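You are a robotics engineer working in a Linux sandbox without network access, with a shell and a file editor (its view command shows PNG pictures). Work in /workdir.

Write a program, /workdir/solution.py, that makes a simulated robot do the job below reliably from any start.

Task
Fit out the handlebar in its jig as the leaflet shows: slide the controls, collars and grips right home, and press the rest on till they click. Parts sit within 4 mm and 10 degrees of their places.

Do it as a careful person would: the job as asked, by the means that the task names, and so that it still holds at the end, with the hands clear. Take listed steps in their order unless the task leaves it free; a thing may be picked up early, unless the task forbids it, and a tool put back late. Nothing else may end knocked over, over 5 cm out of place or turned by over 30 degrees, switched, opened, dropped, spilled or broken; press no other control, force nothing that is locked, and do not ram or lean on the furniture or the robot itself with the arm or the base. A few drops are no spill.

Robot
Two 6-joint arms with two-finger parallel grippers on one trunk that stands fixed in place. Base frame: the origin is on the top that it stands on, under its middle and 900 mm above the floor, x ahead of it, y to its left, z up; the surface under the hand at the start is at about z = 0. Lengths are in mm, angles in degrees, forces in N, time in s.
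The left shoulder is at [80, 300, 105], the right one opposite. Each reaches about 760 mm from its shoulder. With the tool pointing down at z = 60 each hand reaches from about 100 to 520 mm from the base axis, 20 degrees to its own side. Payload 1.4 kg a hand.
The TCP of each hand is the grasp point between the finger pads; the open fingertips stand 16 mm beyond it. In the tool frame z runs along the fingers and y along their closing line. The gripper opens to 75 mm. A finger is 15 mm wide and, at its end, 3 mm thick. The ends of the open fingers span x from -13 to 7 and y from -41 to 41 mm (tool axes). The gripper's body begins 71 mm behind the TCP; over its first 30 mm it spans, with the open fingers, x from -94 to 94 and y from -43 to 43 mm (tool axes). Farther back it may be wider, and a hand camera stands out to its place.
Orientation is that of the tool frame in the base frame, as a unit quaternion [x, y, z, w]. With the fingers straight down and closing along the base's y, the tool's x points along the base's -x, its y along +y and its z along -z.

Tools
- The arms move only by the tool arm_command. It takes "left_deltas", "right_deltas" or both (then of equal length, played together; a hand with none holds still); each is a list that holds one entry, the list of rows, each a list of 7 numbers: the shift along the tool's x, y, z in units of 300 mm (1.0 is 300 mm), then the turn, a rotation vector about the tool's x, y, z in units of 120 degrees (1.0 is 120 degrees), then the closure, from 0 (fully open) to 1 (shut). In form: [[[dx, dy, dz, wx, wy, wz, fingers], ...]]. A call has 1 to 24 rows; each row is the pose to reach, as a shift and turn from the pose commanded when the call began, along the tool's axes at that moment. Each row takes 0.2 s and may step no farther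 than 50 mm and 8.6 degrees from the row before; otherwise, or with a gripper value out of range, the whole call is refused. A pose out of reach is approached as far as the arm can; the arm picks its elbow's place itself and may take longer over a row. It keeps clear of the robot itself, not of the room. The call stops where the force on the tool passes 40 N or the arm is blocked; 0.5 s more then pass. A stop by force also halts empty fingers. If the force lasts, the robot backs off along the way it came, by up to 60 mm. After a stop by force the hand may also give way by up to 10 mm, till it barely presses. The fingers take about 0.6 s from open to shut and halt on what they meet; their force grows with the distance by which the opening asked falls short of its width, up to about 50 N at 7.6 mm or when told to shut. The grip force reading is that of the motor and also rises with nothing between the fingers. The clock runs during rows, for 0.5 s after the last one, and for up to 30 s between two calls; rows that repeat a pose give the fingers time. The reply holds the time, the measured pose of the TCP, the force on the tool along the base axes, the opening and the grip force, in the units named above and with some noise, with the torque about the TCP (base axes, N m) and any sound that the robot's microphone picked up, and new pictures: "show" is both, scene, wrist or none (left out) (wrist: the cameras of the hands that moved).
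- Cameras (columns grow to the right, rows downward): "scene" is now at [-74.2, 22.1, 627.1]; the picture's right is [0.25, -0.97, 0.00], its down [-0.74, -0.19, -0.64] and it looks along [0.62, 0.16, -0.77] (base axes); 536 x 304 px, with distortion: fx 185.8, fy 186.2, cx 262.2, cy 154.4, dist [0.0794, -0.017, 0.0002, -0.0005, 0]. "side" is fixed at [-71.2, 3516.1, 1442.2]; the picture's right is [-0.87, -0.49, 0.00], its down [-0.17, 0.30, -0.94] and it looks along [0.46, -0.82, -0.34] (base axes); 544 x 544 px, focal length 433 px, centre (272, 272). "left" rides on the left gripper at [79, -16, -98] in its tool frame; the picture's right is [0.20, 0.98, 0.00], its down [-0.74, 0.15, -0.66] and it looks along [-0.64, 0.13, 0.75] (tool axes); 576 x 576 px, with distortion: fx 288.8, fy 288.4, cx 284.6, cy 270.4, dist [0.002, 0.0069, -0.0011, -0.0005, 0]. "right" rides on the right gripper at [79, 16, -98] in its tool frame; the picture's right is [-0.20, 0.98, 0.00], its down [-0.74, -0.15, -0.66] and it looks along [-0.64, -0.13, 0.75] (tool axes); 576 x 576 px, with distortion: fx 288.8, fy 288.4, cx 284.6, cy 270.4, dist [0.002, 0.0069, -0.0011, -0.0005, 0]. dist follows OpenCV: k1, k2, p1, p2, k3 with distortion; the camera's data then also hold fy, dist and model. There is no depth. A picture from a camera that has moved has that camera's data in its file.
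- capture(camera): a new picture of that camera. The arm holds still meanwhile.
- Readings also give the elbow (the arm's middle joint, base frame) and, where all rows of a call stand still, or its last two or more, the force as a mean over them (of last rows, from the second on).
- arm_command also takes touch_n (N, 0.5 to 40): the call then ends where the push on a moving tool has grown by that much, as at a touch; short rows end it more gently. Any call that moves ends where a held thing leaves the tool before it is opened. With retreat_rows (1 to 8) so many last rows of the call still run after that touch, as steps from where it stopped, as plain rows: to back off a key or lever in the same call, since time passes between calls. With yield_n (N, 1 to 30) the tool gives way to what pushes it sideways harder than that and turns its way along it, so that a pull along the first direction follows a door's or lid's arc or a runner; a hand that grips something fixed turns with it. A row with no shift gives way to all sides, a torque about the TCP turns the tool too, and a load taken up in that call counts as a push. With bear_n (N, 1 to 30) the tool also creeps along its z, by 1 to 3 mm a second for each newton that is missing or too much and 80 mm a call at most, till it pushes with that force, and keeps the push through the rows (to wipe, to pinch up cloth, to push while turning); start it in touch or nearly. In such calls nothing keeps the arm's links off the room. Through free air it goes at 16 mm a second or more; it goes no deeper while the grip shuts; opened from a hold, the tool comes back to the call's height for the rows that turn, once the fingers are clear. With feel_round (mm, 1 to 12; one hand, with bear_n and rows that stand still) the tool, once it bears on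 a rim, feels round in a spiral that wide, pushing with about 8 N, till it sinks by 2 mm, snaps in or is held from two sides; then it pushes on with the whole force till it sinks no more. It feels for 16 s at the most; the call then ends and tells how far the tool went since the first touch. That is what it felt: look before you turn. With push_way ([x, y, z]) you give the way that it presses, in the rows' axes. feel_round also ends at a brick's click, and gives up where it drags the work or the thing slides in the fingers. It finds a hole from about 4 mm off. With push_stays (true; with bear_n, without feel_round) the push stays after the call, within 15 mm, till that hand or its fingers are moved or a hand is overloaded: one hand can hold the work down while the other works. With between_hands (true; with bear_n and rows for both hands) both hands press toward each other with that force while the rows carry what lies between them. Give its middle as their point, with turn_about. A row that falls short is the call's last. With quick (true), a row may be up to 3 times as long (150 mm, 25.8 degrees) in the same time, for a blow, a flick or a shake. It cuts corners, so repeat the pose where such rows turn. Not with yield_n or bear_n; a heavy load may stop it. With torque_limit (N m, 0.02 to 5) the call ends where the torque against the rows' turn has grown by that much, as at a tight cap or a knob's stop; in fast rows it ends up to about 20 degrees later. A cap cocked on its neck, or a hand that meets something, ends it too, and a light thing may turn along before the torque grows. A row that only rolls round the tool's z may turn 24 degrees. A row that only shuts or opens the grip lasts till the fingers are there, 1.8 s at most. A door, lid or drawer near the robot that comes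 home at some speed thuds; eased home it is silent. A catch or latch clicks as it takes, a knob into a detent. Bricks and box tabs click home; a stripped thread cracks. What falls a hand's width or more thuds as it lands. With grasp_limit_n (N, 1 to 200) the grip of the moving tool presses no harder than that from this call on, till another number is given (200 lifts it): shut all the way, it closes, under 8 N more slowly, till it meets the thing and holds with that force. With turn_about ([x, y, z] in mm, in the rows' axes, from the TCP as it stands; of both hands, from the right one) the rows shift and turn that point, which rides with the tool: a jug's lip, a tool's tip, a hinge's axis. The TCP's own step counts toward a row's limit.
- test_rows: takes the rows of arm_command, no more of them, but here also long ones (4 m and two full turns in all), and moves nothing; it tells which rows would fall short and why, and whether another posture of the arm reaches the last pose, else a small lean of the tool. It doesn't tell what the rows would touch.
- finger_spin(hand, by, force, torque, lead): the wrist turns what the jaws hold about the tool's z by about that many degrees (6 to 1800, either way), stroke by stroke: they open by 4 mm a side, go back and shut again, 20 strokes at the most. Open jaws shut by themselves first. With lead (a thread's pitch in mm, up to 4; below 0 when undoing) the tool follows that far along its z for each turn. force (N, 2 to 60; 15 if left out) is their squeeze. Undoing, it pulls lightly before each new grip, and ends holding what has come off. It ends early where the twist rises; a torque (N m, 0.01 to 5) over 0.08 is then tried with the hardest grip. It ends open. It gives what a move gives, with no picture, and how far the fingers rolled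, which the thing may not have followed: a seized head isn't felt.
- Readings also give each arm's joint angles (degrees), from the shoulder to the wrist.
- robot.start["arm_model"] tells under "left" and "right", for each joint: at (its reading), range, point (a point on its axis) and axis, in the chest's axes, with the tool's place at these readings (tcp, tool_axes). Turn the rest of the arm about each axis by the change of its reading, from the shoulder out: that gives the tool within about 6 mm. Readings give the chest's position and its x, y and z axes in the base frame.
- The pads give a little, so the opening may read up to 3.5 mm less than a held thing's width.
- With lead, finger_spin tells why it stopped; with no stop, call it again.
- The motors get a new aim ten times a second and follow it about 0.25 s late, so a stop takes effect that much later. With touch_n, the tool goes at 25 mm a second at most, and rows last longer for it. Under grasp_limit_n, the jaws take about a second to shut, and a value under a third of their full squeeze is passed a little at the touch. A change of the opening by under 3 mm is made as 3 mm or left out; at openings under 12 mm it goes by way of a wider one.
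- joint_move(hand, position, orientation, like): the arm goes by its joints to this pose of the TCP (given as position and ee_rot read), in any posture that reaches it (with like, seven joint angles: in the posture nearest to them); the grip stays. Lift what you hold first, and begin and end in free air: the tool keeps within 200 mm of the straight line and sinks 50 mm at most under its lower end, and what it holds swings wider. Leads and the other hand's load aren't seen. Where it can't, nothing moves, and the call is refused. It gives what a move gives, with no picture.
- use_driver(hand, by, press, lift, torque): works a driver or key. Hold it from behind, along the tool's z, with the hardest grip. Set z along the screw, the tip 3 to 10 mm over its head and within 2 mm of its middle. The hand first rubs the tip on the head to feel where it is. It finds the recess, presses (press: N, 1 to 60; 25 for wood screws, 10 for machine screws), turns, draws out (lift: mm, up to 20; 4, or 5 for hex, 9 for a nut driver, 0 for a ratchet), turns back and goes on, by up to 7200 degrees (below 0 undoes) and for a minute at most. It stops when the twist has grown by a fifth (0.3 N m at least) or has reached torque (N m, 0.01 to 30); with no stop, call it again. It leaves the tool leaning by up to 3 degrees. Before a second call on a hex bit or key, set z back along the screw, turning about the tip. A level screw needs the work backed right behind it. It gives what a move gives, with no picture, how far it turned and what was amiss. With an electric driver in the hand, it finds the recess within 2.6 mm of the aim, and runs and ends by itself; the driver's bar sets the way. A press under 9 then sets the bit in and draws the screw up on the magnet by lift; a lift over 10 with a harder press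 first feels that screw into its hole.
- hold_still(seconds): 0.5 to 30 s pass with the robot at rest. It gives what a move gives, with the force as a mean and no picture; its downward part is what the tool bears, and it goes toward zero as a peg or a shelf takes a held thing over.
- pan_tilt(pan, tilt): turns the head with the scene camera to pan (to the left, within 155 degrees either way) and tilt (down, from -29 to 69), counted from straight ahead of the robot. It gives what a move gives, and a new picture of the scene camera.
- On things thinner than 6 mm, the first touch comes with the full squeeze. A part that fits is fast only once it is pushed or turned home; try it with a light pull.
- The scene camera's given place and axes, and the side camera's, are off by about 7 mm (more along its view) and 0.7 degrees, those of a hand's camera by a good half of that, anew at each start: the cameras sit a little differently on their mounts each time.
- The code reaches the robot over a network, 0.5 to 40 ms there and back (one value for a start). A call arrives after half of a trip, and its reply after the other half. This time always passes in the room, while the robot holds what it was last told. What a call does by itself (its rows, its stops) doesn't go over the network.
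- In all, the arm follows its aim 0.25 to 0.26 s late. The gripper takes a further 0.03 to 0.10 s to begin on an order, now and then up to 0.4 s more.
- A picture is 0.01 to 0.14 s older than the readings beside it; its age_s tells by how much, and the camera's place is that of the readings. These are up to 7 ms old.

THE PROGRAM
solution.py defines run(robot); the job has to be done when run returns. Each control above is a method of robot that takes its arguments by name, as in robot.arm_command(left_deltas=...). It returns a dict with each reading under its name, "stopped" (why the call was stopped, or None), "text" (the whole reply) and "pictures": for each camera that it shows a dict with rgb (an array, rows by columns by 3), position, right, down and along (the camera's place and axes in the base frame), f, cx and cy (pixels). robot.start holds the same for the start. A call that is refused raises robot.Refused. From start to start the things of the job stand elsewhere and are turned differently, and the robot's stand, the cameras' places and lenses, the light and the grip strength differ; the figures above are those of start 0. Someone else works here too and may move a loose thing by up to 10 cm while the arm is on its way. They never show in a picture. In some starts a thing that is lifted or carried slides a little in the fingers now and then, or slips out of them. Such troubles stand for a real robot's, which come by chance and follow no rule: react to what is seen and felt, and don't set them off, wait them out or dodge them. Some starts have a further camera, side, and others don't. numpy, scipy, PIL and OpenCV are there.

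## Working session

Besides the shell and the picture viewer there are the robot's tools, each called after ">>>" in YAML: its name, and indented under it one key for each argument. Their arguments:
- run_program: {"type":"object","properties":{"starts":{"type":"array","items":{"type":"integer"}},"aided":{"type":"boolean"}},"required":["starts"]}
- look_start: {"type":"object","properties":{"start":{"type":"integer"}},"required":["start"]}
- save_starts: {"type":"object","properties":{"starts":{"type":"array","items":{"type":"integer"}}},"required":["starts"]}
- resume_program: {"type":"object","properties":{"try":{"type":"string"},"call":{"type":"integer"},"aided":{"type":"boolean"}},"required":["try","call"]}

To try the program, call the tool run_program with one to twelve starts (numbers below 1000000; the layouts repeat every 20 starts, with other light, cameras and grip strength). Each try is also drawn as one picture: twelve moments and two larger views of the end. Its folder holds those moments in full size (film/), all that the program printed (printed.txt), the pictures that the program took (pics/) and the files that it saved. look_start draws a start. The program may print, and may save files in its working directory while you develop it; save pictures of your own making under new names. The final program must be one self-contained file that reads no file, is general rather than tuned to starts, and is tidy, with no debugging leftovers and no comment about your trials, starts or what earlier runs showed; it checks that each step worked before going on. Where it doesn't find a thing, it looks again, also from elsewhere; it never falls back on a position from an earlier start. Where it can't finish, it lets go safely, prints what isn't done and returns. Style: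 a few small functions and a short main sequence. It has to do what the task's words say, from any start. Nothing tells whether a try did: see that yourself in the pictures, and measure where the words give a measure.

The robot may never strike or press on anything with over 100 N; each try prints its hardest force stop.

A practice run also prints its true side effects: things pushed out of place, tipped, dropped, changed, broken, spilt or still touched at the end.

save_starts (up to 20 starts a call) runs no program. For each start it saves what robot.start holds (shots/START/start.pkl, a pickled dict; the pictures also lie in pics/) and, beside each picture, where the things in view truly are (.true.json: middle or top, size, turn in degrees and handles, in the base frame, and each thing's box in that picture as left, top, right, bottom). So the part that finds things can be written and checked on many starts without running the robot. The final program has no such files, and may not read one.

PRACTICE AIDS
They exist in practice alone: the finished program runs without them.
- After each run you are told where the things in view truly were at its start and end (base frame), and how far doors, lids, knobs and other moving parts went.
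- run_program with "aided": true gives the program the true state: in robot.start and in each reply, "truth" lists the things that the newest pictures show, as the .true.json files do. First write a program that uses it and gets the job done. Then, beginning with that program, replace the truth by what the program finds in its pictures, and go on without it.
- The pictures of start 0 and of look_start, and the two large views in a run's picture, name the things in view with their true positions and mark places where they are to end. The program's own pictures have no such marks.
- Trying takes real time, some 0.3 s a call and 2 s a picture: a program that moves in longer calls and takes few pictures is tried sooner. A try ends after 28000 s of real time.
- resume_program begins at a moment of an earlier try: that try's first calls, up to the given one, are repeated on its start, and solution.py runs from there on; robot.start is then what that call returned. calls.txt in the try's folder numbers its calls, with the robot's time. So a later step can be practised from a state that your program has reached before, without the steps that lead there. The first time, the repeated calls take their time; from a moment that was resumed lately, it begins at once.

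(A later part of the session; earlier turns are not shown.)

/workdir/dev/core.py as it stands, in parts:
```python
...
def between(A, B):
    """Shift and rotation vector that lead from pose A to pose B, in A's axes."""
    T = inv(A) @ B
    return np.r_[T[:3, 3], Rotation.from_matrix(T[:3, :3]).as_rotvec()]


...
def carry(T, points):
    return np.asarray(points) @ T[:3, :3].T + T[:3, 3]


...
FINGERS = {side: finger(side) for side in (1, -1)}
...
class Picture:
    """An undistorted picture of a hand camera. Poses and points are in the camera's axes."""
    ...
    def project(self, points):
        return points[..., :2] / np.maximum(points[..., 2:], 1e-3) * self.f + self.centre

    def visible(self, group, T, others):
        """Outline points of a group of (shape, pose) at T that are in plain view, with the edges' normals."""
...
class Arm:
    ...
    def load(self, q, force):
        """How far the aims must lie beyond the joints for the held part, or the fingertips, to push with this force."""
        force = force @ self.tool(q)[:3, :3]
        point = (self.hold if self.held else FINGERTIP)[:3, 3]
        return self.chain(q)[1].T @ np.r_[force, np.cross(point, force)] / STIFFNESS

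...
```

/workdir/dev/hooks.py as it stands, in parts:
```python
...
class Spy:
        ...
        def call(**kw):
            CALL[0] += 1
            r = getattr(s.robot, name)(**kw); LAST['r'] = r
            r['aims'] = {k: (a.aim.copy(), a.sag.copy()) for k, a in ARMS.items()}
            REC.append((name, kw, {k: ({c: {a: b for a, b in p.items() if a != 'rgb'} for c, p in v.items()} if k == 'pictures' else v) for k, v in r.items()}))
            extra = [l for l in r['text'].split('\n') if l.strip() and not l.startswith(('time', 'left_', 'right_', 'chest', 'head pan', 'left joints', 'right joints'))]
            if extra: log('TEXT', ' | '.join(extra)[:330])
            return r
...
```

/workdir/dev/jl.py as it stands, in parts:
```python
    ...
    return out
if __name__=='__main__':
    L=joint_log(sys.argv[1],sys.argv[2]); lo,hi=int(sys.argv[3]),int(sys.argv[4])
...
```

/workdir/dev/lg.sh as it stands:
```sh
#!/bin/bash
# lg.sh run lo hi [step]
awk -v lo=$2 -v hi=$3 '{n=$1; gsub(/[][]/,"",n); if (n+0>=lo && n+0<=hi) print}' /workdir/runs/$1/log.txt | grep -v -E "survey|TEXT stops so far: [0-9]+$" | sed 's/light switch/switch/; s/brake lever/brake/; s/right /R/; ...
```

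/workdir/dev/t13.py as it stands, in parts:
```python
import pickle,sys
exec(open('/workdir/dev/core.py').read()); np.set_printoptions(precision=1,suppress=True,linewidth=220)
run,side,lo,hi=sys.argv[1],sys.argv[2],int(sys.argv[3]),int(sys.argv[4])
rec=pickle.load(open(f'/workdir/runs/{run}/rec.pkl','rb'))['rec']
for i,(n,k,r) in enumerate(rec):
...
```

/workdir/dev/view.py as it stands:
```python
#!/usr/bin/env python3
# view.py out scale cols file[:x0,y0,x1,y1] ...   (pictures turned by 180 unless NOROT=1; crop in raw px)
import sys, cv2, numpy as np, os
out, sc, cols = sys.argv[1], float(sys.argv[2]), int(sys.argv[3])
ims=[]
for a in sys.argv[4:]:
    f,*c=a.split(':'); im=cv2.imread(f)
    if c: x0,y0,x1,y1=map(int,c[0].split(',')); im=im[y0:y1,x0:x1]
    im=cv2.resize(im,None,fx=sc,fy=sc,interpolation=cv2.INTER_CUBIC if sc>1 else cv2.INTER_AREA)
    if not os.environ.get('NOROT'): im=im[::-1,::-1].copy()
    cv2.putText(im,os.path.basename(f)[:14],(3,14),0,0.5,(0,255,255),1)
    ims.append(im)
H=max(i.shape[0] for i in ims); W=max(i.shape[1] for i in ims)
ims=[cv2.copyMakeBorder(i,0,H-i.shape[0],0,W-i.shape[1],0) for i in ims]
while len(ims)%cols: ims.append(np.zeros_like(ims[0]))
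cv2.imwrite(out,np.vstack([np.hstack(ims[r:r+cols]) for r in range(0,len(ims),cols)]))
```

```bash
cd /workdir && grep -E "TEXT" runs/010_start3/log.txt runs/010_start2/log.txt | grep -v -E "stops so far: [0-9]+$" | cut -c1-220; for r in 010_start3 010_start2; do echo $r; grep -A1 -E "set down|press 27" runs/$r/log.txt | grep -v -E "^--|set down|press 27|TEXT" | awk '{n=$1; gsub(/[][]/,"",n); if (n+0>210 || "'$r'"=="010_start2") print}' | sed 's/  */ /g; s/\[ /[/g; s/tcp \[[^]]*\]//; s/true-est/d/' | cut -c1-140; done; grep -B2 SETBACK runs/010_start[23]/log.txt | cut -c1-220
```

```text
runs/010_start3/log.txt:[306] TEXT heard: snap
runs/010_start3/log.txt:[341] TEXT heard: pop
runs/010_start3/log.txt:[372] TEXT heard: snap
runs/010_start3/log.txt:[464] TEXT heard: snap
runs/010_start3/log.txt:[498] TEXT heard: pop
runs/010_start2/log.txt:[186] TEXT heard: snap
runs/010_start2/log.txt:[215] TEXT heard: pop
runs/010_start2/log.txt:[232] TEXT heard: snap
runs/010_start2/log.txt:[270] TEXT heard: pop
runs/010_start2/log.txt:[316] TEXT heard: snap
runs/010_start2/log.txt:[351] TEXT heard: pop
runs/010_start2/log.txt:[388] TEXT heard: snap
010_start3
[216] cover jq 0.71 q 0.84 rel [0.4 4.5 5.8 0.5 -0.4 0.4]  f [2.7 3.8 10.5] op 53.3 d [-0.3 -0.5 -0. ] yaw -90.0 tilt 1
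[231] cover jq 0.74 q 0.84 rel [-0.1 -2.1 5.5 -0.1 0.3 0.2]  f [1.7 3.1 8.3] op 53.3 d [0. 0.1 -0.8] yaw -89.0 tilt 0
[240] cover jq 0.76 q 0.82 rel [0.9 -0.2 5.7 -0.1 0.2 -0. ]  f [0.5 3. 9.3] op 53.3 d [0. 0.2 0.1] yaw -90.0 tilt 0
[251] cover jq 0.77 q 0.83 rel [-1.7 -1.9 5.7 -0.2 0.1 0.2]  f [2.1 2.8 8.7] op 53.3 d [0.7 -0.1 0.1] yaw -89.0 tilt 0
[262] cover jq 0.77 q 0.84 rel [-1.5 -1.9 5.5 0. 0.1 0.3]  f [-0.3 -1. 33. ] op 53.3 d [0.5 -0.1 -0.8] yaw -90.0 tilt 0
[300] lamp jq 0.66 q 0.78 rel [0.7 -1. 2.1 -0.1 -0.4 0.4]  f [1.6 -1.7 5. ] op 32.5 d [1.1 1. -1. ] yaw -90.0 tilt 2
[311] lamp jq 0.59 q 0.79 rel [1.2 -1. -0. -0.3 0.1 -0.1]  f [-0.4 2.3 24.6] op 32.2 d [0.6 0. 0.1] yaw -90.0 tilt 2
[323] lamp jq 0.47 q 0.78 rel [0.3 -1.3 10.4 0.4 -0.3 -0. ]  f [-1.9 4.7 -0.6] op 32.2 d [1.5 -0.7 -0.2] yaw -90.0 tilt 1
[334] lamp jq 0.61 q 0.83 rel [1.9 -0.9 -0.3 -0.4 0.5 1.1]  f [2. 0.8 22.9] op 32.2 d [0.9 -0.1 0.4] yaw -90.0 tilt 1
[346] lamp jq 0.58 q 0.88 rel [-1.5 0.1 5.4 0.7 -0.2 -0.8]  f [-0.3 -2.1 8.3] op 32.2 d [0.3 0.9 -0.3] yaw -92.0 tilt 2
[353] lamp jq 0.62 q 0.78 rel [-0.5 -1.8 5.2 -0.5 -0.3 0.9]  f [0.4 -0.2 8.1] op 32.2 d [0.3 0.8 -0.1] yaw -91.0 tilt 1
[362] lamp jq 0.62 q 0.82 rel [1.6 -0.6 1.6 0.1 0.1 -0.2]  f [1.1 -0.9 4.2] op 32.2 d [0.2 0.6 -0.5] yaw -92.0 tilt 1
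[385] lamp jq 0.62 q 0.80 rel [1.9 -1. 0.3 0.3 -0.7 0.3]  f [4.2 -2.5 2.1] op 32.2 d [-0.1 0. -0.2] yaw -92.0 tilt 1
[396] lamp jq 0.63 q 0.85 rel [1.5 -0.6 0.5 -0.4 0. -0.5]  f [3.9 -0.8 23.3] op 32.2 d [0.3 0.6 -0.4] yaw -92.0 tilt 1
[441] left signal jq 0.56 q 1.00 rel [-2.5 -4.9 3. -1. 0.5 -0.2]  f [1.2 2.3 8.7] op 18.9 d [-0.4 -3.3 2.1] yaw -90.0 tilt 1
[456] left signal jq 0.63 q 0.00 rel [0.7 2.9 -0.5 0.3 -0.1 0.2]  f [2.8 3.7 4.3] op 18.9 d [-0.5 -2.8 1.5] yaw -89.0 tilt 1
[467] left signal jq 0.65 q 0.92 rel [0.4 2.9 -2.2 0.4 -0.1 0.2]  f [-0.8 0.8 20.7] op 18.9 d [-0.1 -2.8 2.1] yaw -89.0 tilt 1
[480] left signal jq 0.70 q 1.00 rel [0.6 1.9 0.1 -0.5 0.3 0.4]  f [6. 8.5 0.6] op 18.6 d [-1.4 -3. 1.9] yaw -85.0 tilt 1
[491] left signal jq 0.64 q 0.86 rel [0.3 2.4 -1.5 0.2 -0.1 0.2]  f [4.9 4.3 19.8] op 18.9 d [-0.1 -2.4 1.5] yaw -87.0 tilt 0
[504] left signal jq 0.63 q 0.92 rel [2.9 0. 2.8 -0. -0.2 -0.6]  f [-1.2 -2.7 3.6] op 18.6 d [-0.7 -3. 2.2] yaw -88.0 tilt 2
[515] left signal jq 0.51 q 0.85 rel [2.4 0.8 1.3 0.2 -0.4 -0.1]  f [2.3 -1.1 26.6] op 18.6 d [-0.1 -3.7 2.7] yaw -88.0 tilt 3
[528] left signal jq 0.54 q 0.92 rel [-4.8 -9.4 2.6 -2. 0.7 -0.4]  f [2.5 4.1 6. ] op 18.6 d [-0.2 -4. 2.5] yaw -87.0 tilt 4
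[543] left signal jq 0.58 q 0.87 rel [-4.8 -3.2 2.9 -1.1 0.6 0.5]  f [2.7 2.7 8.4] op 18.6 d [-0.1 -3. 2.2] yaw -86.0 tilt 4
[554] left signal jq 0.51 q 0.93 rel [-5.1 -2.6 1.4 -1. 0.1 0.4]  f [-2.4 -4.5 25.9] op 18.6 d [0.3 -3.5 3.6] yaw -87.0 tilt 4
010_start2
[57] cover jq 0.72 q 0.79 rel [0.1 0.1 5.8 0.5 -0.1 0.5]  f [1.4 4.7 6.1] op 53.3 d [-0.1 -0.1 -0. ] yaw -89.0 tilt 1
[72] cover jq 0.72 q 0.78 rel [0.8 -1.2 5.6 -0.1 -0. -0.1]  f [1.3 2.6 7.6] op 53.3 d [0.2 0.2 0.2] yaw -90.0 tilt 0
[83] cover jq 0.69 q 0.82 rel [0.7 -0.9 5.4 0.2 0.6 0.5]  f [0.7 0.5 32.4] op 53.3 d [0.2 -0.1 -0.6] yaw -90.0 tilt 1
[96] cover jq 0.63 q 0.81 rel [-1.6 0.5 4.6 0.1 0.1 -0.1]  f [0. 3.7 7.7] op 53.3 d [0.6 -0.4 0.2] yaw -90.0 tilt 1
[111] cover jq 0.70 q 0.77 rel [-1.8 -4.2 5.5 -0.2 0.5 -0.3]  f [0.3 3.2 9.4] op 53.3 d [0.7 0.2 0.2] yaw -90.0 tilt 0
[118] cover jq 0.67 q 0.78 rel [0.6 -0.8 5.3 -0.2 0.1 0.2]  f [-0.4 2.9 7.6] op 53.3 d [0.4 -0.3 0.4] yaw -89.0 tilt 0
[133] cover jq 0.70 q 0.78 rel [-1.1 -1.4 5.4 -0. 0.2 0. ]  f [1.9 2. 8.9] op 53.3 d [0.1 0.4 0.3] yaw -89.0 tilt 0
[144] cover jq 0.68 q 0.77 rel [-0.8 -1.2 5.2 0.3 -0.1 0.2]  f [-1. -0.4 32.9] op 53.3 d [-0.2 0.2 -0.5] yaw -89.0 tilt 1
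[178] lamp jq 0.54 q 0.75 rel [1.5 -1.3 1.6 -0.7 -0.2 -0.1]  f [0. -1.5 4.2] op 32.2 d [0.3 1.3 0.5] yaw -90.0 tilt 3
[189] lamp jq 0.54 q 0.77 rel [1.3 -1.6 0.2 -0.9 0.2 0.1]  f [0.2 1.4 24. ] op 32.2 d [0.5 0.6 -0. ] yaw -90.0 tilt 3
[201] lamp jq 0.53 q 0.81 rel [0.9 -0.8 0.5 -0.4 0.1 -0. ]  f [1.6 -3.6 -4.9] op 32.2 d [0.9 -0.2 1.6] yaw -90.0 tilt 1
[212] lamp jq 0.51 q 0.78 rel [1. -0.8 -0.2 -1.1 0.5 -0.2]  f [0.1 3.8 12.1] op 32.2 d [0.8 -0.2 0.3] yaw -90.0 tilt 1
[224] lamp jq 0.52 q 0.71 rel [0.8 -1. 1.7 -0.5 -0.2 -0.3]  f [2.6 -0.6 5.6] op 32.2 d [1. 0. -0.5] yaw -91.0 tilt 2
[235] lamp jq 0.54 q 0.83 rel [1.1 -0.7 0.1 -0.1 -0. -0.2]  f [2.5 -0.5 26.3] op 32.0 d [0.7 0.7 -0. ] yaw -91.0 tilt 1
[247] lamp jq 0.48 q 0.77 rel [0.7 -1.3 4. 0. 0. -0.4]  f [1.1 2.6 -4.7] op 32.0 d [1.1 0.3 -2.9] yaw -91.0 tilt 1
[254] lamp jq 0.44 q 0.82 rel [1.5 0.4 3.5 0.1 0.1 -0. ]  f [0.7 0.1 -4.3] op 32.2 d [0.3 -1.4 -2.4] yaw -91.0 tilt 1
[269] lamp jq 0.42 q 0.83 rel [-0.3 -0. 9.4 -0.3 -0.6 0. ]  f [0.9 -0.2 -3.6] op 32.2 d [1.1 0. -1.3] yaw -91.0 tilt 0
[280] lamp jq 0.63 q 0.85 rel [-10.4 -3.5 9.1 -1.9 2.2 0.1]  f [0. 0.2 25.5] op 32.0 d [1.2 0.5 0. ] yaw -89.0 tilt 4
[310] right signal jq 0.60 q 0.90 rel [0.2 -0.3 2.2 0.1 -0.3 0.3]  f [1.4 -0.4 4.5] op 18.4 d [0.1 0.3 -1.2] yaw -8.0 tilt 1
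[321] right signal jq 0.45 q 0.93 rel [-1.4 -2.4 -4.5 -1. 0.8 -0. ]  f [-3.2 -1.1 24.3] op 18.5 d [2.5 1.2 3.6] yaw -11.0 tilt 2
[334] right signal jq 0.65 q 1.00 rel [-0.2 -1.1 1.4 -1. -0.3 0. ]  f [0.8 2.1 -4.3] op 18.4 d [-0.5 0.9 1.6] yaw -14.0 tilt 1
[345] right signal jq 0.43 q 0.90 rel [-4.1 -4. -5.2 -1.2 1.4 -0. ]  f [1.5 1. 21.7] op 18.2 d [5. 2.8 4.2] yaw -18.0 tilt 1
[358] right signal jq 0.65 q 0.66 rel [-2.7 -4.8 5.7 -0.8 0.5 -0.8]  f [0.9 0.8 7.8] op 18.4 d [-0.2 0.6 -0.7] yaw -18.0 tilt 0
[373] right signal jq 0.65 q 0.83 rel [1.4 -3.4 5.3 0.1 -0.8 -0.4]  f [-0.2 -1.9 7.6] op 18.4 d [-0. -0.6 -0.3] yaw -18.0 tilt 2
[382] right signal jq 0.61 q 0.79 rel [0.4 0.9 1.5 -0.3 0.2 -0.2]  f [1.5 1.3 5.1] op 18.4 d [-0.2 -0.9 -0.6] yaw -18.0 tilt 2
[393] right signal jq 0.47 q 0.83 rel [-2.5 -3.8 -5.9 -0.5 1.3 -0.2]  f [-0.1 -0.1 24.1] op 18.4 d [3.4 2.7 5. ] yaw -17.0 tilt 1
[406] right signal jq 0.64 q 0.90 rel [-0.1 -0.4 1.1 -0.7 0.5 -0.9]  f [5.1 5.4 -3. ] op 18.2 d [-0.8 0.3 1.9] yaw -17.0 tilt 1
[417] right signal jq 0.44 q 0.73 rel [-1.3 -4.3 -5.1 -1.1 1.3 -1. ]  f [3.9 2. 17.6] op 18.2 d [2.2 3.1 4.2] yaw -16.0 tilt 1
[452] left signal jq 0.54 q 0.93 rel [-0.5 -2.2 4.5 -0.3 0.3 -0.3]  f [3.2 4.2 4.6] op 19.1 d [-0.4 -0.8 0.4] yaw -91.0 tilt 2
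[467] left signal jq 0.61 q 0.88 rel [-1.3 0.2 2.9 -0.3 0.6 0.2]  f [1.8 3.6 7.2] op 19.1 d [-1.6 -5.2 2.1] yaw -91.0 tilt 0
[478] left signal jq 0.37 q 0.00 rel [-4.1 -2.5 -7.2 -1.3 1.8 0.1]  f [-1. -2.6 24. ] op 19.1 d [0.9 -1.7 11.3] yaw -91.0 tilt 1
[491] left signal jq 0.57 q 0.94 rel [2.1 -0.2 2.4 0. -0.3 -0.3]  f [3.2 3.8 7.2] op 19.1 d [-0.8 -2.8 2.6] yaw -92.0 tilt 2
[502] left signal jq 0.35 q 0.00 rel [-1. -2. -4.7 -0.5 0.3 -0.2]  f [1.2 1.9 27.4] op 19.1 d [1.1 -1.1 9.7] yaw -92.0 tilt 3
[511] left signal jq 0.56 q 0.86 rel [-3.8 -5.6 1.9 -1.2 0.9 0.3]  f [1.6 3.2 5.7] op 19.1 d [-1.2 -4.6 3.1] yaw -91.0 tilt 3
[522] left signal jq 0.30 q 0.00 rel [-5.6 -9.8 -7.8 -2.3 1.7 -0.1]  f [0.5 0.5 26.8] op 19.1 d [0.5 -0.7 12.9] yaw -91.0 tilt 2
[535] left signal jq 0.60 q 0.88 rel [-0.9 -1.9 2.2 -0.4 0.3 0.2]  f [3.1 3.4 8.7] op 19.1 d [-1. -5.1 2.8] yaw -91.0 tilt 3
[546] left signal jq 0.39 q 0.00 rel [-4.3 -3.5 -5.7 -1. 1.4 0. ]  f [0.8 0.6 28.9] op 19.1 d [2.2 -3.7 10.7] yaw -92.0 tilt 2
[555] left signal jq 0.61 q 0.94 rel [-2.6 -2.1 2.1 -0.4 0.4 0.5]  f [2.4 2.8 8.7] op 19.1 d [-1.3 -4.9 2.9] yaw -91.0 tilt 2
[566] left signal jq 0.48 q 0.00 rel [-4.8 -2. -5. -0.9 1.4 0.3]  f [-2.5 -3.2 25.6] op 19.1 d [0.7 -5.2 10.1] yaw -91.0 tilt 3
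runs/010_start2/log.txt-[27] display jq 0.84 q 0.71 rel [121.5  82.6 -93.9   0.    0.   -0.7] tcp [ 1.4 15.1 51.8] f [-0.2  0.5  1.9] op 61.9 true-est [ 0.5  5.4 -0. ] yaw -90.0 tilt 0
runs/010_start2/log.txt-[29] display jq 0.86 q 0.00 rel [121.5  82.6 -93.9   0.    0.   -0.7] tcp [ 1.3  8.1 38.2] f [ 0.2 -0.3  1.3] op 61.9 true-est [ 0.5  5.4 -0. ] yaw -90.0 tilt 0
runs/010_start2/log.txt:[29] SETBACK the display is not where it was
--
runs/010_start2/log.txt-[154] key jq 0.00 q 0.95 rel [ 149.8 -244.9  -94.     0.    -0.    30. ] tcp [-4.7 -1.9 51.7] f [1.3 1.1 1.3] op 26.3 true-est [0.2 0.9 0.6] yaw -90.0 tilt 0
runs/010_start2/log.txt-[156] key jq 0.00 q 0.00 rel [ 149.8 -244.9  -94.     0.    -0.    30. ] tcp [-6.6 -3.3 39. ] f [ 0.6 -0.7  1.1] op 26.3 true-est [0.2 0.9 0.6] yaw -90.0 tilt 0
runs/010_start2/log.txt:[156] SETBACK the key is not where it was
--
runs/010_start3/log.txt-[276] key jq 0.00 q 0.78 rel [ 149.6 -243.7  -94.    -0.1   -0.1   29.9] tcp [-6.9 -4.2 24.3] f [0.3 0.6 3.6] op 26.4 true-est [ 0.4 -0.3  0.6] yaw -90.0 tilt 0
runs/010_start3/log.txt-[278] key jq 0.00 q 0.00 rel [ 149.6 -243.7  -94.    -0.1   -0.1   29.9] tcp [-7.  -4.8 22.5] f [-2.8 -0.7 -1.1] op 26.4 true-est [ 0.4 -0.3  0.6] yaw -90.0 tilt 0
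runs/010_start3/log.txt:[278] SETBACK the key is not where it was
--
runs/010_start3/log.txt-[406] right signal jq 0.88 q 1.00 rel [  19.7 -170.7  -77.4    0.1   -0.     0.2] tcp [-2.2  0.2 57.1] f [-0.2 -1.   1.6] op 31.3 true-est [-0.5  0.7  0.4] yaw -64.0 tilt 0
runs/010_start3/log.txt-[408] right signal jq 0.94 q 0.00 rel [  19.7 -170.7  -77.4    0.1   -0.     0.2] tcp [-3.9  0.9 40.5] f [ 0.2 -1.1  0.7] op 31.3 true-est [-0.5  0.7  0.4] yaw -64.0 tilt 0
runs/010_start3/log.txt:[408] SETBACK the right signal is not where it was
```

```bash
cd /workdir && P=runs/010_start3/pics; P2=runs/010_start2/pics; dev/view.py dev/o.png 1.6 4 $P/276_right.png:180,180,420,400 $P/278_right.png:180,180,420,400 $P/456_right.png:180,180,420,400 $P2/310_right.png:180,180,420,400 $P/094_left.png:150,160,390,380 $P/240_right.png:180,180,420,400 $P/300_left.png:150,160,390,380 $P/031_left.png:150,160,390,380; python - <<'EOF'
import cv2
print(cv2.imread('/workdir/dev/o.png').shape)
EOF
```

```text
(560, 1040, 3)[ WARN:0@0.052] global loadsave.cpp:275 findDecoder imread_('runs/010_start2/pics/310_right.png'): can't open/read file: check file path/integrity
Traceback (most recent call last):
  File "/workdir/dev/view.py", line 8, in <module>
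    if c: x0,y0,x1,y1=map(int,c[0].split(',')); im=im[y0:y1,x0:x1]
                                                   ~~^^^^^^^^^^^^^
TypeError: 'NoneType' object is not subscriptable
```

View /workdir/dev/o.png

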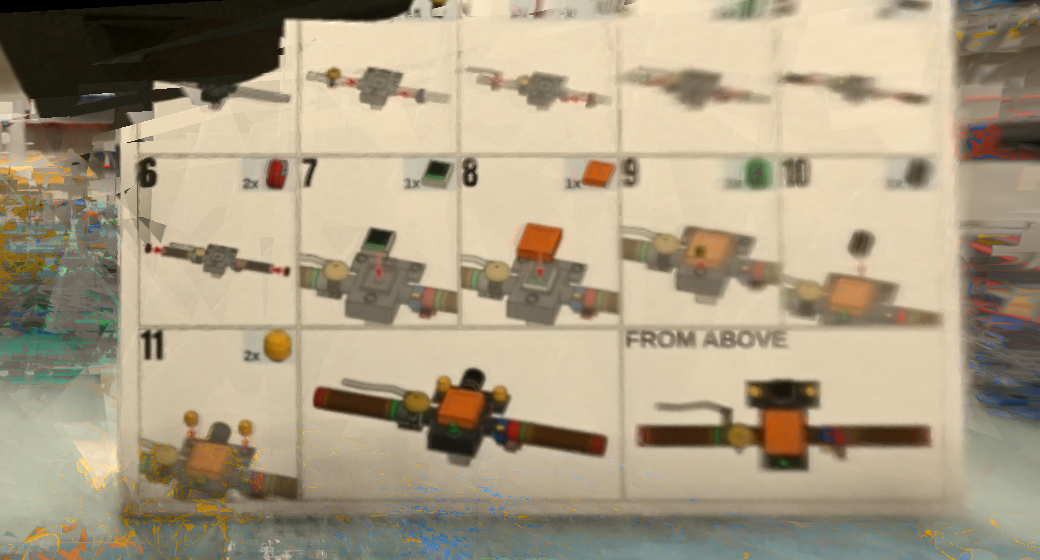

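```bash
cd /workdir && for r in 010_start1 010_start2 010_start3; do ls runs/$r/pics/*.png | wc -l; ls runs/$r/pics/*.png | xargs -n1 basename | tail -3 | tr '\n' ' '; done; du -sh runs; df -h /workdir | tail -1; ls runs/010_start3/pics | grep png | sed -n '125,140p' | tr '\n' ' '
```

```text
222
562_right.png 566_left.png 568_left.png 261
623_right.png 628_right.png 630_right.png 254
611_right.png 616_right.png 618_right.png 1.1G	runs
/dev/vda        252G  2.7G   79G   4% /
311_right.png 315_right.png 317_right.png 319_right.png 321_right.png 327_left.png 329_left.png 331_left.png 333_left.png 335_left.png 338_left.png 340_left.png 343_left.png 345_left.png 348_left.png 350_left.png 
```

```bash
cd /workdir && cat > dev/rp.py <<'EOF'
# helpers for recorded runs: Run(name).shot(call) / .picture(call) / .fits ; CLI: rp.py out scale cols [-f] run:call[:x0,y0,x1,y1] ...
import pickle,sys,os,glob
exec(open('/workdir/dev/core.py').read()); np.set_printoptions(precision=1,suppress=True,linewidth=220)
def v6(T):
    v = between(np.eye(4), T); return np.r_[v[:3], np.degrees(v[3:])]
def shapes(g): return [((FINGERS[n] if n in FINGERS else globals()[n]),T) for n,T in g if n is not None]
class Run:
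    def __init__(s,name):
        s.dir=f'/workdir/runs/{name}'; d=pickle.load(open(s.dir+'/rec.pkl','rb')); s.rec,s.fits=d['rec'],d['fits']
        files=sorted((f for f in glob.glob(s.dir+'/pics/*.png') if not os.path.basename(f).startswith('000')),key=lambda f:(int(os.path.basename(f).split('_')[0]),f))
        calls=[(i+1,c) for i,(n,k,r) in enumerate(s.rec) for c in sorted(r.get('pictures') or {})]
        s.files=dict(zip(calls,files)); s.side={i:c for i,c in calls}
        if len(calls)!=len(files): print('pics',len(files),'calls',len(calls))
    def shot(s,call,side=None):
        side=side or s.side[call]; return dict(s.rec[call-1][2]['pictures'][side],rgb=cv2.imread(s.files[call,side])[...,::-1].copy())
    def picture(s,call,side=None): return Picture(s.shot(call,side))
def overlay(P,items,sc,box=None):
    x0,y0,x1,y1=box or (0,0,*P.size); im=cv2.resize(P.rgb[y0:y1,x0:x1,::-1],None,fx=sc,fy=sc,interpolation=cv2.INTER_CUBIC)
    for group,T,others,col in items:
        pts,_=P.visible(group,T,others)
        for u,v in (P.project(carry(T,pts))-(x0,y0)+0.5)*sc: cv2.circle(im,(int(u),int(v)),0 if sc<1.5 else 1,col,-1)
    return im[::-1,::-1].copy()
def sheet(out,ims,cols):
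    H=max(i.shape[0] for i in ims); W=max(i.shape[1] for i in ims); ims=[cv2.copyMakeBorder(i,0,H-i.shape[0],0,W-i.shape[1],0) for i in ims]
    while len(ims)%cols: ims.append(np.zeros_like(ims[0]))
    cv2.imwrite(out,np.vstack([np.hstack(ims[r:r+cols]) for r in range(0,len(ims),cols)]))
if __name__=='__main__':
    a=sys.argv[1:]; fit='-f' in a; a=[x for x in a if x!='-f']; runs={}; ims=[]; box=None
    for spec in a[3:]:
        p=spec.split(':')
        if p[0]: name=p[0]
        R=runs.get(name) or runs.setdefault(name,Run(name)); call=int(p[1])
        if len(p)>2: box=tuple(map(int,p[2].split(',')))
        items=[(shapes(f['group']),f['out'][0],shapes(f['others']),(0,255,255) if f['group'][0][0]=='JIG' else (255,0,255)) for f in R.fits if f['call']==call and fit]
        im=overlay(R.picture(call),items,float(a[1]),box); cv2.putText(im,f'{name[-2:]}:{call}',(3,14),0,0.5,(0,255,255),1); ims.append(im)
    sheet(a[0],ims,int(a[2]))
EOF
python dev/rp.py dev/o.png 1.6 4 010_start3:276:170,170,410,400 :278 :456 010_start2:310 010_start3:94 :240 :300 :31
```

```text
(no output)
```

View /workdir/dev/o.png

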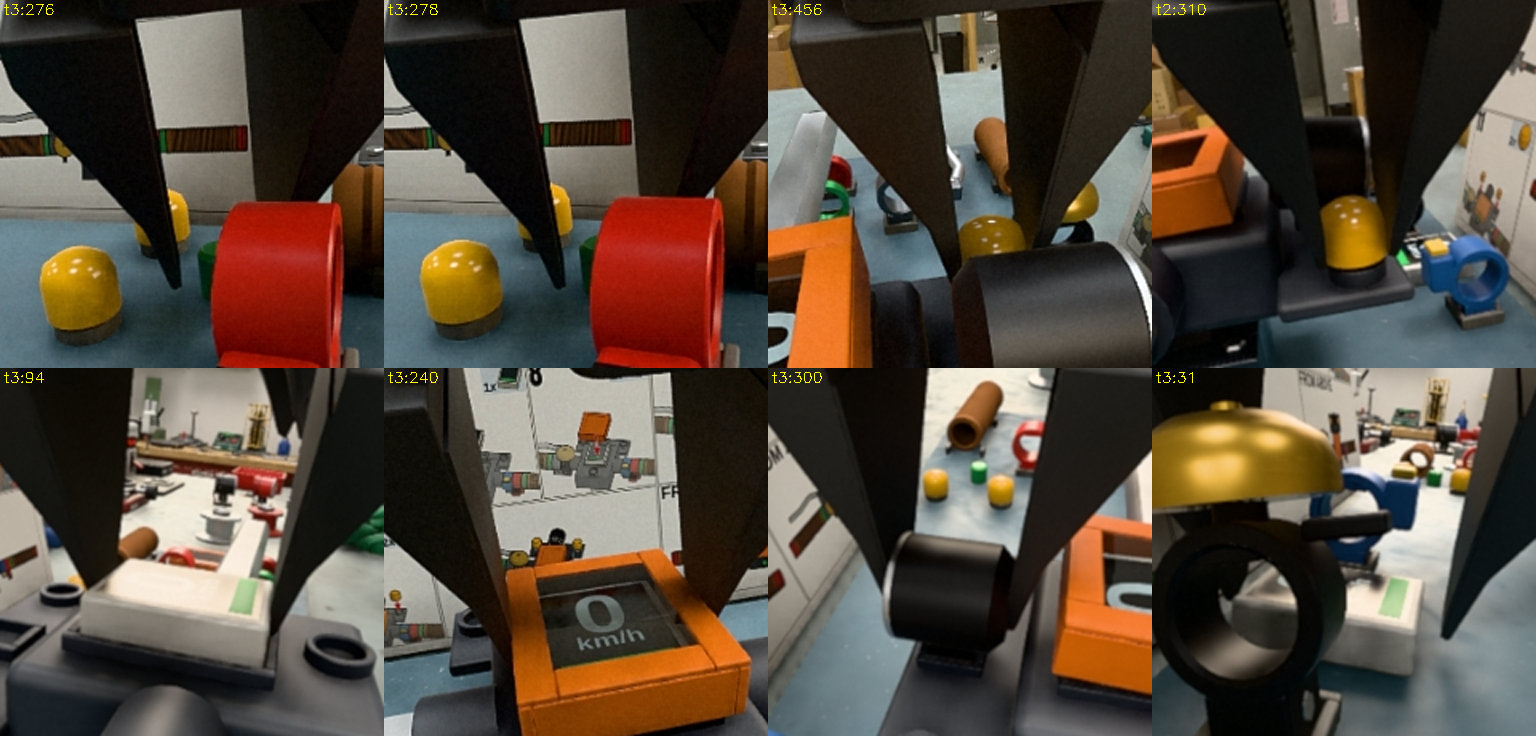

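```bash
cd /workdir && stat -c '%y %n' runs/010_start*/film.png runs/010_start*/log.txt runs/009_start0/film.png dev/e3.py; head -30 runs/010_start3/calls.txt | tr '\n' ';'; tail -3 runs/010_start3/calls.txt; cut -d' ' -f4- runs/010_start3/calls.txt | sort | uniq -c; cat runs/010_start3/printed.txt; W=150 dev/lg.sh 010_start1 232 420 | grep -E "collar|grip|slide|HOME" | sed 's/tcp \[[^]]*\]//' | awk 'NR>14' | grep -v -E "^\[(28|29)[0-9]\]" | head -75
```

```text
1970-01-01 00:00:00.000000000 +0000 runs/010_start0/film.png
1970-01-01 00:00:00.000000000 +0000 runs/010_start1/film.png
1970-01-01 00:00:00.000000000 +0000 runs/010_start2/film.png
1970-01-01 00:00:00.000000000 +0000 runs/010_start3/film.png
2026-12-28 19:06:56.149379443 +0000 runs/010_start0/log.txt
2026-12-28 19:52:26.185494591 +0000 runs/010_start1/log.txt
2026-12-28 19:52:33.741494910 +0000 runs/010_start2/log.txt
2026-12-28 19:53:27.177497164 +0000 runs/010_start3/log.txt
1970-01-01 00:00:00.000000000 +0000 runs/009_start0/film.png
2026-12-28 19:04:32.263537991 +0000 dev/e3.py
1 2.2 s arm_command;2 3.2 s arm_command;3 5.5 s arm_command;4 6.4 s arm_command;5 8.5 s arm_command;6 9.4 s arm_command;7 12.3 s arm_command;8 13.2 s arm_command;9 15.7 s arm_command;10 16.7 s arm_command;11 20.0 s arm_command;12 20.9 s arm_command;13 23.4 s arm_command;14 24.3 s arm_command;15 26.6 s arm_command;16 27.5 s arm_command;17 29.6 s arm_command;18 30.5 s arm_command;19 33.4 s arm_command;20 34.3 s arm_command;21 36.8 s arm_command;22 37.7 s arm_command;23 41.0 s arm_command;24 41.9 s arm_command;25 45.8 s arm_command;26 47.3 s arm_command;27 48.2 s arm_command;28 50.3 s arm_command;29 51.2 s arm_command;30 53.1 s arm_command;563 990.4 s arm_command
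564 991.7 s arm_command
565 993.3 s arm_command
    565 arm_command
key the key is not where it was
right signal the right signal is not where it was
[257] slide 2
[259] Rcollar jq 0.77 q 0.71 rel [-0.6 -40.1 0.9 0.5 0.2 0.6]  f [-1.9 -2.6 -2.7] op 30.4 d [0.6 2.1 1.1] 47 t 91
[259] slide 2
[262] Rcollar jq 0.77 q 0.81 rel [-0.6 -1.5 0.7 -0. 0.1 0.9]  f [-0.5 -2.9 -1.8] op 30.4 d [0.6 1.5 1.3] 12 t 90
[262] slide 2
[265] Rcollar jq 0.78 q 0.83 rel [-0.6 -2.1 0.1 -0.4 0.1 0.8]  f [-0.2 -2.7 0.2] op 30.4 d [0.6 2.1 0.9] -16 t 90
[265] slide 4
[268] Rcollar jq 0.79 q 0.88 rel [-0.5 -1.9 -0.1 -0.3 0.5 0.4]  f [0.3 -5. 0.3] op 30.4 d [0.5 1.9 1.1] -8 t 90
[268] slide 6
[271] Rcollar jq 0.82 q 0.88 rel [-0.5 -1.8 -0.1 -0.3 0.6 0.1]  f [1.2 -6.3 0.7] op 30.4 d [0.5 1.8 1.1] -6 t 90
[271] slide 8
[274] Rcollar jq 0.80 q 0.86 rel [-0.6 -1.3 -0.2 -0.5 0.5 1.2]  f [1.3 -6.6 1.4] op 30.4 d [0.6 1.3 1.2] -2 t 90
[274] slide 10
[277] Rcollar jq 0.85 q 0.88 rel [-0.5 -1. -0.3 -0.9 0.1 0.9]  f [0. -8.5 0.5] op 30.4 d [0.5 1. 1.3] 12 t 90
[277] NOT HOME
[300] Lcollar jq 0.60 q 0.83 rel [-0.4 123. -0.4 0.3 -0.1 -0.3]  f [3. 1. 1.4] op 30.8 d [-2.6 -0. 0.4] -26 t 90
[303] Lcollar jq 0.71 q 0.88 rel [0.2 104.2 0.2 -2.1 -0.2 -0.4]  f [-0.6 -0.1 -0.6] op 30.8 d [-3.2 0.8 0.9] 79 t 92
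[303] slide 2
[305] Lcollar jq 0.74 q 0.88 rel [0.1 54.5 0.2 -2.1 0.1 -0.1]  f [-2.4 1.6 -3. ] op 30.8 d [-2.1 0.5 0.8] 77 t 92
[305] slide 2
[307] Lcollar jq 0.87 q 0.91 rel [-0.1 3.7 0.5 -1. 0.1 -0.8]  f [-1.3 1.8 -2.5] op 30.8 d [0.1 0.3 0.5] 81 t 92
[307] slide 2
[310] Lcollar jq 0.87 q 0.91 rel [-0.3 0.4 0.3 0.3 -0.1 -0.1]  f [1.1 2.8 -0.2] op 30.8 d [-0.7 0.6 -0.3] 76 t 91
[310] slide 4
[313] Lcollar jq 0.86 q 0.91 rel [-0.3 0.6 0.4 0.2 0.1 -0.3]  f [0.6 4.4 0.4] op 30.8 d [0.3 0.4 -0.4] 89 t 91
[313] slide 6
[316] Lcollar jq 0.86 q 0.88 rel [-0.3 0.3 0.3 0.5 -0.3 -0.6]  f [0. 5.3 -0.5] op 30.8 d [0.2 0.7 -0.3] 106 t 91
[320] Lcollar jq 0.84 q 0.82 rel [-0.3 1.7 -0.2 0.7 -0.3 -0.4]  f [-0.9 0.7 -0.5] op 40.7 d [0.3 -0.7 -0.8] -4 t 90
[322] Lcollar jq 0.79 q 0.76 rel [-0.4 1.7 0.3 0.5 -0.6 -1.3]  f [-1.7 -1.1 -3.1] op 40.7 d [0.4 -0.7 -1.3] -4 t 90
[325] Rgrip jq 0.68 q 0.92 rel [131.7 -171. -65.7 -0.2 -0. -0. ]  f [-3.6 -0.1 -1.6] op 44.5 d [0.3 -0. -0.3] -180 t 90
[327] Rgrip jq 0.57 q 0.87 rel [131.7 -170.8 -65.1 -0.2 -0. 0. ]  f [0. -0.5 1. ] op 44.5 d [0.3 -0.2 -0.9] -180 t 90
[329] Rgrip jq 0.57 q 0.84 rel [131.8 -172.3 -64.8 -0.3 0. -0.2]  f [1.2 0.4 1. ] op 44.5 d [0.2 1.3 -1.2] -180 t 90
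[331] Rgrip jq 0.54 q 0.59 rel [129.7 -172.9 -64.5 -0.6 -0.2 -0.3]  f [-0.3 1.3 4.9] op 28.9 d [2.3 1.9 -1.5] 0 t 90
[333] Rgrip jq 0.59 q 0.50 rel [127.2 -173.6 -40.2 -0.8 1.6 -0.4]  f [0.4 0.2 -2.3] op 28.9 d [2.8 1.6 -1.8] -175 t 90
[335] Rgrip jq 0.71 q 0.53 rel [-0.9 -122.1 4.2 0.6 -0.2 0.1]  f [1.9 0. 0.8] op 28.9 d [1.9 1.1 -0.2] 70 t 91
[337] Rgrip jq 0.73 q 0.54 rel [-0.3 -111.4 -2.7 0.1 0.1 -0.1]  f [-0.2 -0.2 0.5] op 28.9 d [1.3 0.4 -0.3] 71 t 90
[339] Rgrip jq 0.73 q 0.51 rel [-0.8 -113.7 -0.5 -0.2 0. 0.7]  f [-0.8 0.1 -2.2] op 28.9 d [1.8 1.7 0.5] -2 t 90
[341] Rgrip jq 0.70 q 0.46 rel [0.3 -112.7 -0.2 0. -0. -0.2]  f [0.1 0.5 -1.6] op 28.9 d [1.7 1.7 0.2] 37 t 90
[344] Rgrip jq 0.67 q 0.52 rel [1. -108. 1.6 -0.8 -0.7 -0.6]  f [0.2 -2.9 0.7] op 28.9 d [1. 1. 0.4] -20 t 90
[346] Rgrip jq 0.74 q 0.54 rel [-1.6 -110.9 0.3 0.3 -0.5 1.2]  f [1.2 2. 0.6] op 28.9 d [0.6 1.9 0.7] 51 t 91
[348] Rgrip jq 0.72 q 0.52 rel [0.9 -107.8 -4.4 2.6 -3.6 1.1]  f [-1.7 -0.5 -2.2] op 28.9 d [-0.9 -4.2 4.4] 150 t 90
[350] Rgrip jq 0.70 q 0.49 rel [0.2 -113.1 0.9 0.4 -0. -0.1]  f [-2. 0.7 -2.6] op 28.9 d [-1.2 -4.9 5.1] -155 t 88
[352] Rgrip jq 0.62 q 0.52 rel [2. -111.7 -1. 0.1 0.6 -0.7]  f [-1.2 -1.3 -1.2] op 28.9 d [-2. -6.3 6. ] -151 t 88
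[354] Rgrip jq 0.70 q 0.52 rel [1.6 -113. -1.4 -0.2 -0.7 0.3]  f [3.1 0.3 -0.4] op 28.9 d [-1.6 -7. 6.4] -145 t 87
[357] Rgrip jq 0.73 q 0.49 rel [0.6 -99.7 1.3 0.6 -0.3 0. ]  f [0.1 -2. -1.2] op 28.9 d [-1.6 -7.3 6.7] -154 t 88
[357] slide 2
[359] Rgrip jq 0.69 q 0.47 rel [-0.3 -99.1 2.6 -2.5 -0.7 -1.3]  f [-2. -7.7 0.4] op 28.9 d [-1.7 -6.9 7.4] -127 t 85
[359] slide 4
[362] Rgrip jq 0.66 q 0.46 rel [-0.7 -98.2 2. -2.9 -0.5 -0.6]  f [-0.1 -6. 0.6] op 28.9 d [-2.3 -7.8 8. ] -124 t 84
[362] slide 6
[365] Rgrip jq 0.73 q 0.40 rel [0.9 -84.8 2.9 0.3 -0.7 -0.2]  f [0.7 -7.2 -0.4] op 32.3 d [-1.9 -10.2 8.1] -99 t 79
[365] slide 6
[368] Rgrip jq 0.59 q 0.47 rel [-1.1 -78.9 -2.5 -9.3 -0.5 -1.9]  f [1.2 -12.5 -1.4] op 32.3 d [-1.9 -12.1 9.5] -92 t 85
[368] slide 8
[372] Rgrip jq 0.64 q 0.38 rel [-0.4 -17.7 -2.3 3.3 0.2 1.1]  f [-0.4 -3.9 -7.3] op 32.3 d [0.4 -16.3 6.3] -163 t 89
[372] slide 8
[375] Rgrip jq 0.64 q 0.65 rel [-0.5 14.2 2.2 1.9 0.2 0.9]  f [-1.1 -3.1 -7. ] op 32.3 d [0.5 -13.2 0.8] -162 t 89
[379] Rgrip jq 0.43 q 0.72 rel [-0.2 17. -1.1 2.1 -2.6 0.3]  f [1. -0.3 -0.4] op 42.2 d [0.2 -17. 0.1] 180 t 90
[381] Rgrip jq 0.52 q 0.59 rel [-0. 17.8 -1.3 1.9 -3.1 0.1]  f [-0.2 -0.9 -1.6] op 42.2 d [0. -17.8 0.3] 180 t 90
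[384] Lgrip jq 0.75 q 0.89 rel [132.7 136.4 -64.6 0. -0. -0.1]  f [-3. -0.2 -0.9] op 44.5 d [-0.7 0.6 -0.4] 180 t 90
[386] Lgrip jq 0.71 q 0.92 rel [131.7 135.7 -65.1 0.1 -0. 0. ]  f [-1.1 0.9 0.8] op 44.5 d [0.3 1.3 0.1] 180 t 90
[388] Lgrip jq 0.86 q 0.92 rel [131.6 135.5 -65.1 0.2 -0. -0. ]  f [-0.9 0.3 1.8] op 44.5 d [0.4 1.5 0.1] 180 t 90
[390] Lgrip jq 0.81 q 0.90 rel [131.9 136.1 -64.9 0.1 -0.1 0. ]  f [-2.7 -0.4 -0.1] op 44.5 d [0.1 0.9 -0.1] 180 t 90
[392] Lgrip jq 0.78 q 0.59 rel [130. 136.4 -65.4 0.7 -0.5 0.3]  f [-2.8 -1.1 -0.5] op 28.9 d [2. -0.4 -0.6] 6 t 90
[394] Lgrip jq 0.70 q 0.49 rel [127.5 135.7 -43.9 0.4 1.3 0.3]  f [-0.2 0.9 -2.1] op 28.9 d [1.5 0.3 -0.1] 13 t 90
[396] Lgrip jq 0.60 q 0.52 rel [-0.4 117.8 -0.7 0.1 -0.4 -0.8]  f [2.1 0.3 0.7] op 28.9 d [-0.6 2.2 2.7] 77 t 91
[398] Lgrip jq 0.63 q 0.55 rel [1.3 110.5 -2.1 -2.4 0.8 -0.8]  f [-0.5 2.3 -1.3] op 28.9 d [-2.3 7.5 4.1] 57 t 91
[400] Lgrip jq 0.65 q 0.54 rel [2.3 112.1 0.5 -0.6 1.3 0.2]  f [1.2 2.8 1.2] op 28.9 d [-2.3 7.9 5.5] -118 t 89
[402] Lgrip jq 0.67 q 0.56 rel [-0.5 112.5 0.7 -0.1 -0.5 -0.1]  f [2.3 1. 0.7] op 28.9 d [-2.5 7.5 5.3] -137 t 88
[404] Lgrip jq 0.67 q 0.55 rel [-0.8 112.4 0.3 -0.2 -0.8 0.1]  f [-1.9 0. -1.9] op 28.9 d [-2.2 8.6 4.7] -131 t 88
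[406] Lgrip jq 0.69 q 0.55 rel [-0.1 111.3 0.5 -0.3 1.3 -0.1]  f [-1.7 0.5 -3. ] op 28.9 d [-1.9 8.7 5.5] -111 t 88
[409] Lgrip jq 0.62 q 0.58 rel [-1.3 99.8 0.1 -0.3 1.5 0.2]  f [-0.7 1.4 -0.7] op 28.9 d [-1.7 8.2 5.9] -138 t 88
[409] slide 2
[411] Lgrip jq 0.64 q 0.56 rel [-2.6 98.5 1.5 2.1 1.7 2. ]  f [0.9 9.7 3.3] op 28.9 d [0.6 8.5 6.5] -126 t 85
[411] slide 4
```

```bash
cd /workdir && python dev/rp.py dev/o.png 1.3 4 -f 010_start1:329:130,60,430,400 :331 :341 :350 :357 :365 :372 :381
```

```text
(no output)
```

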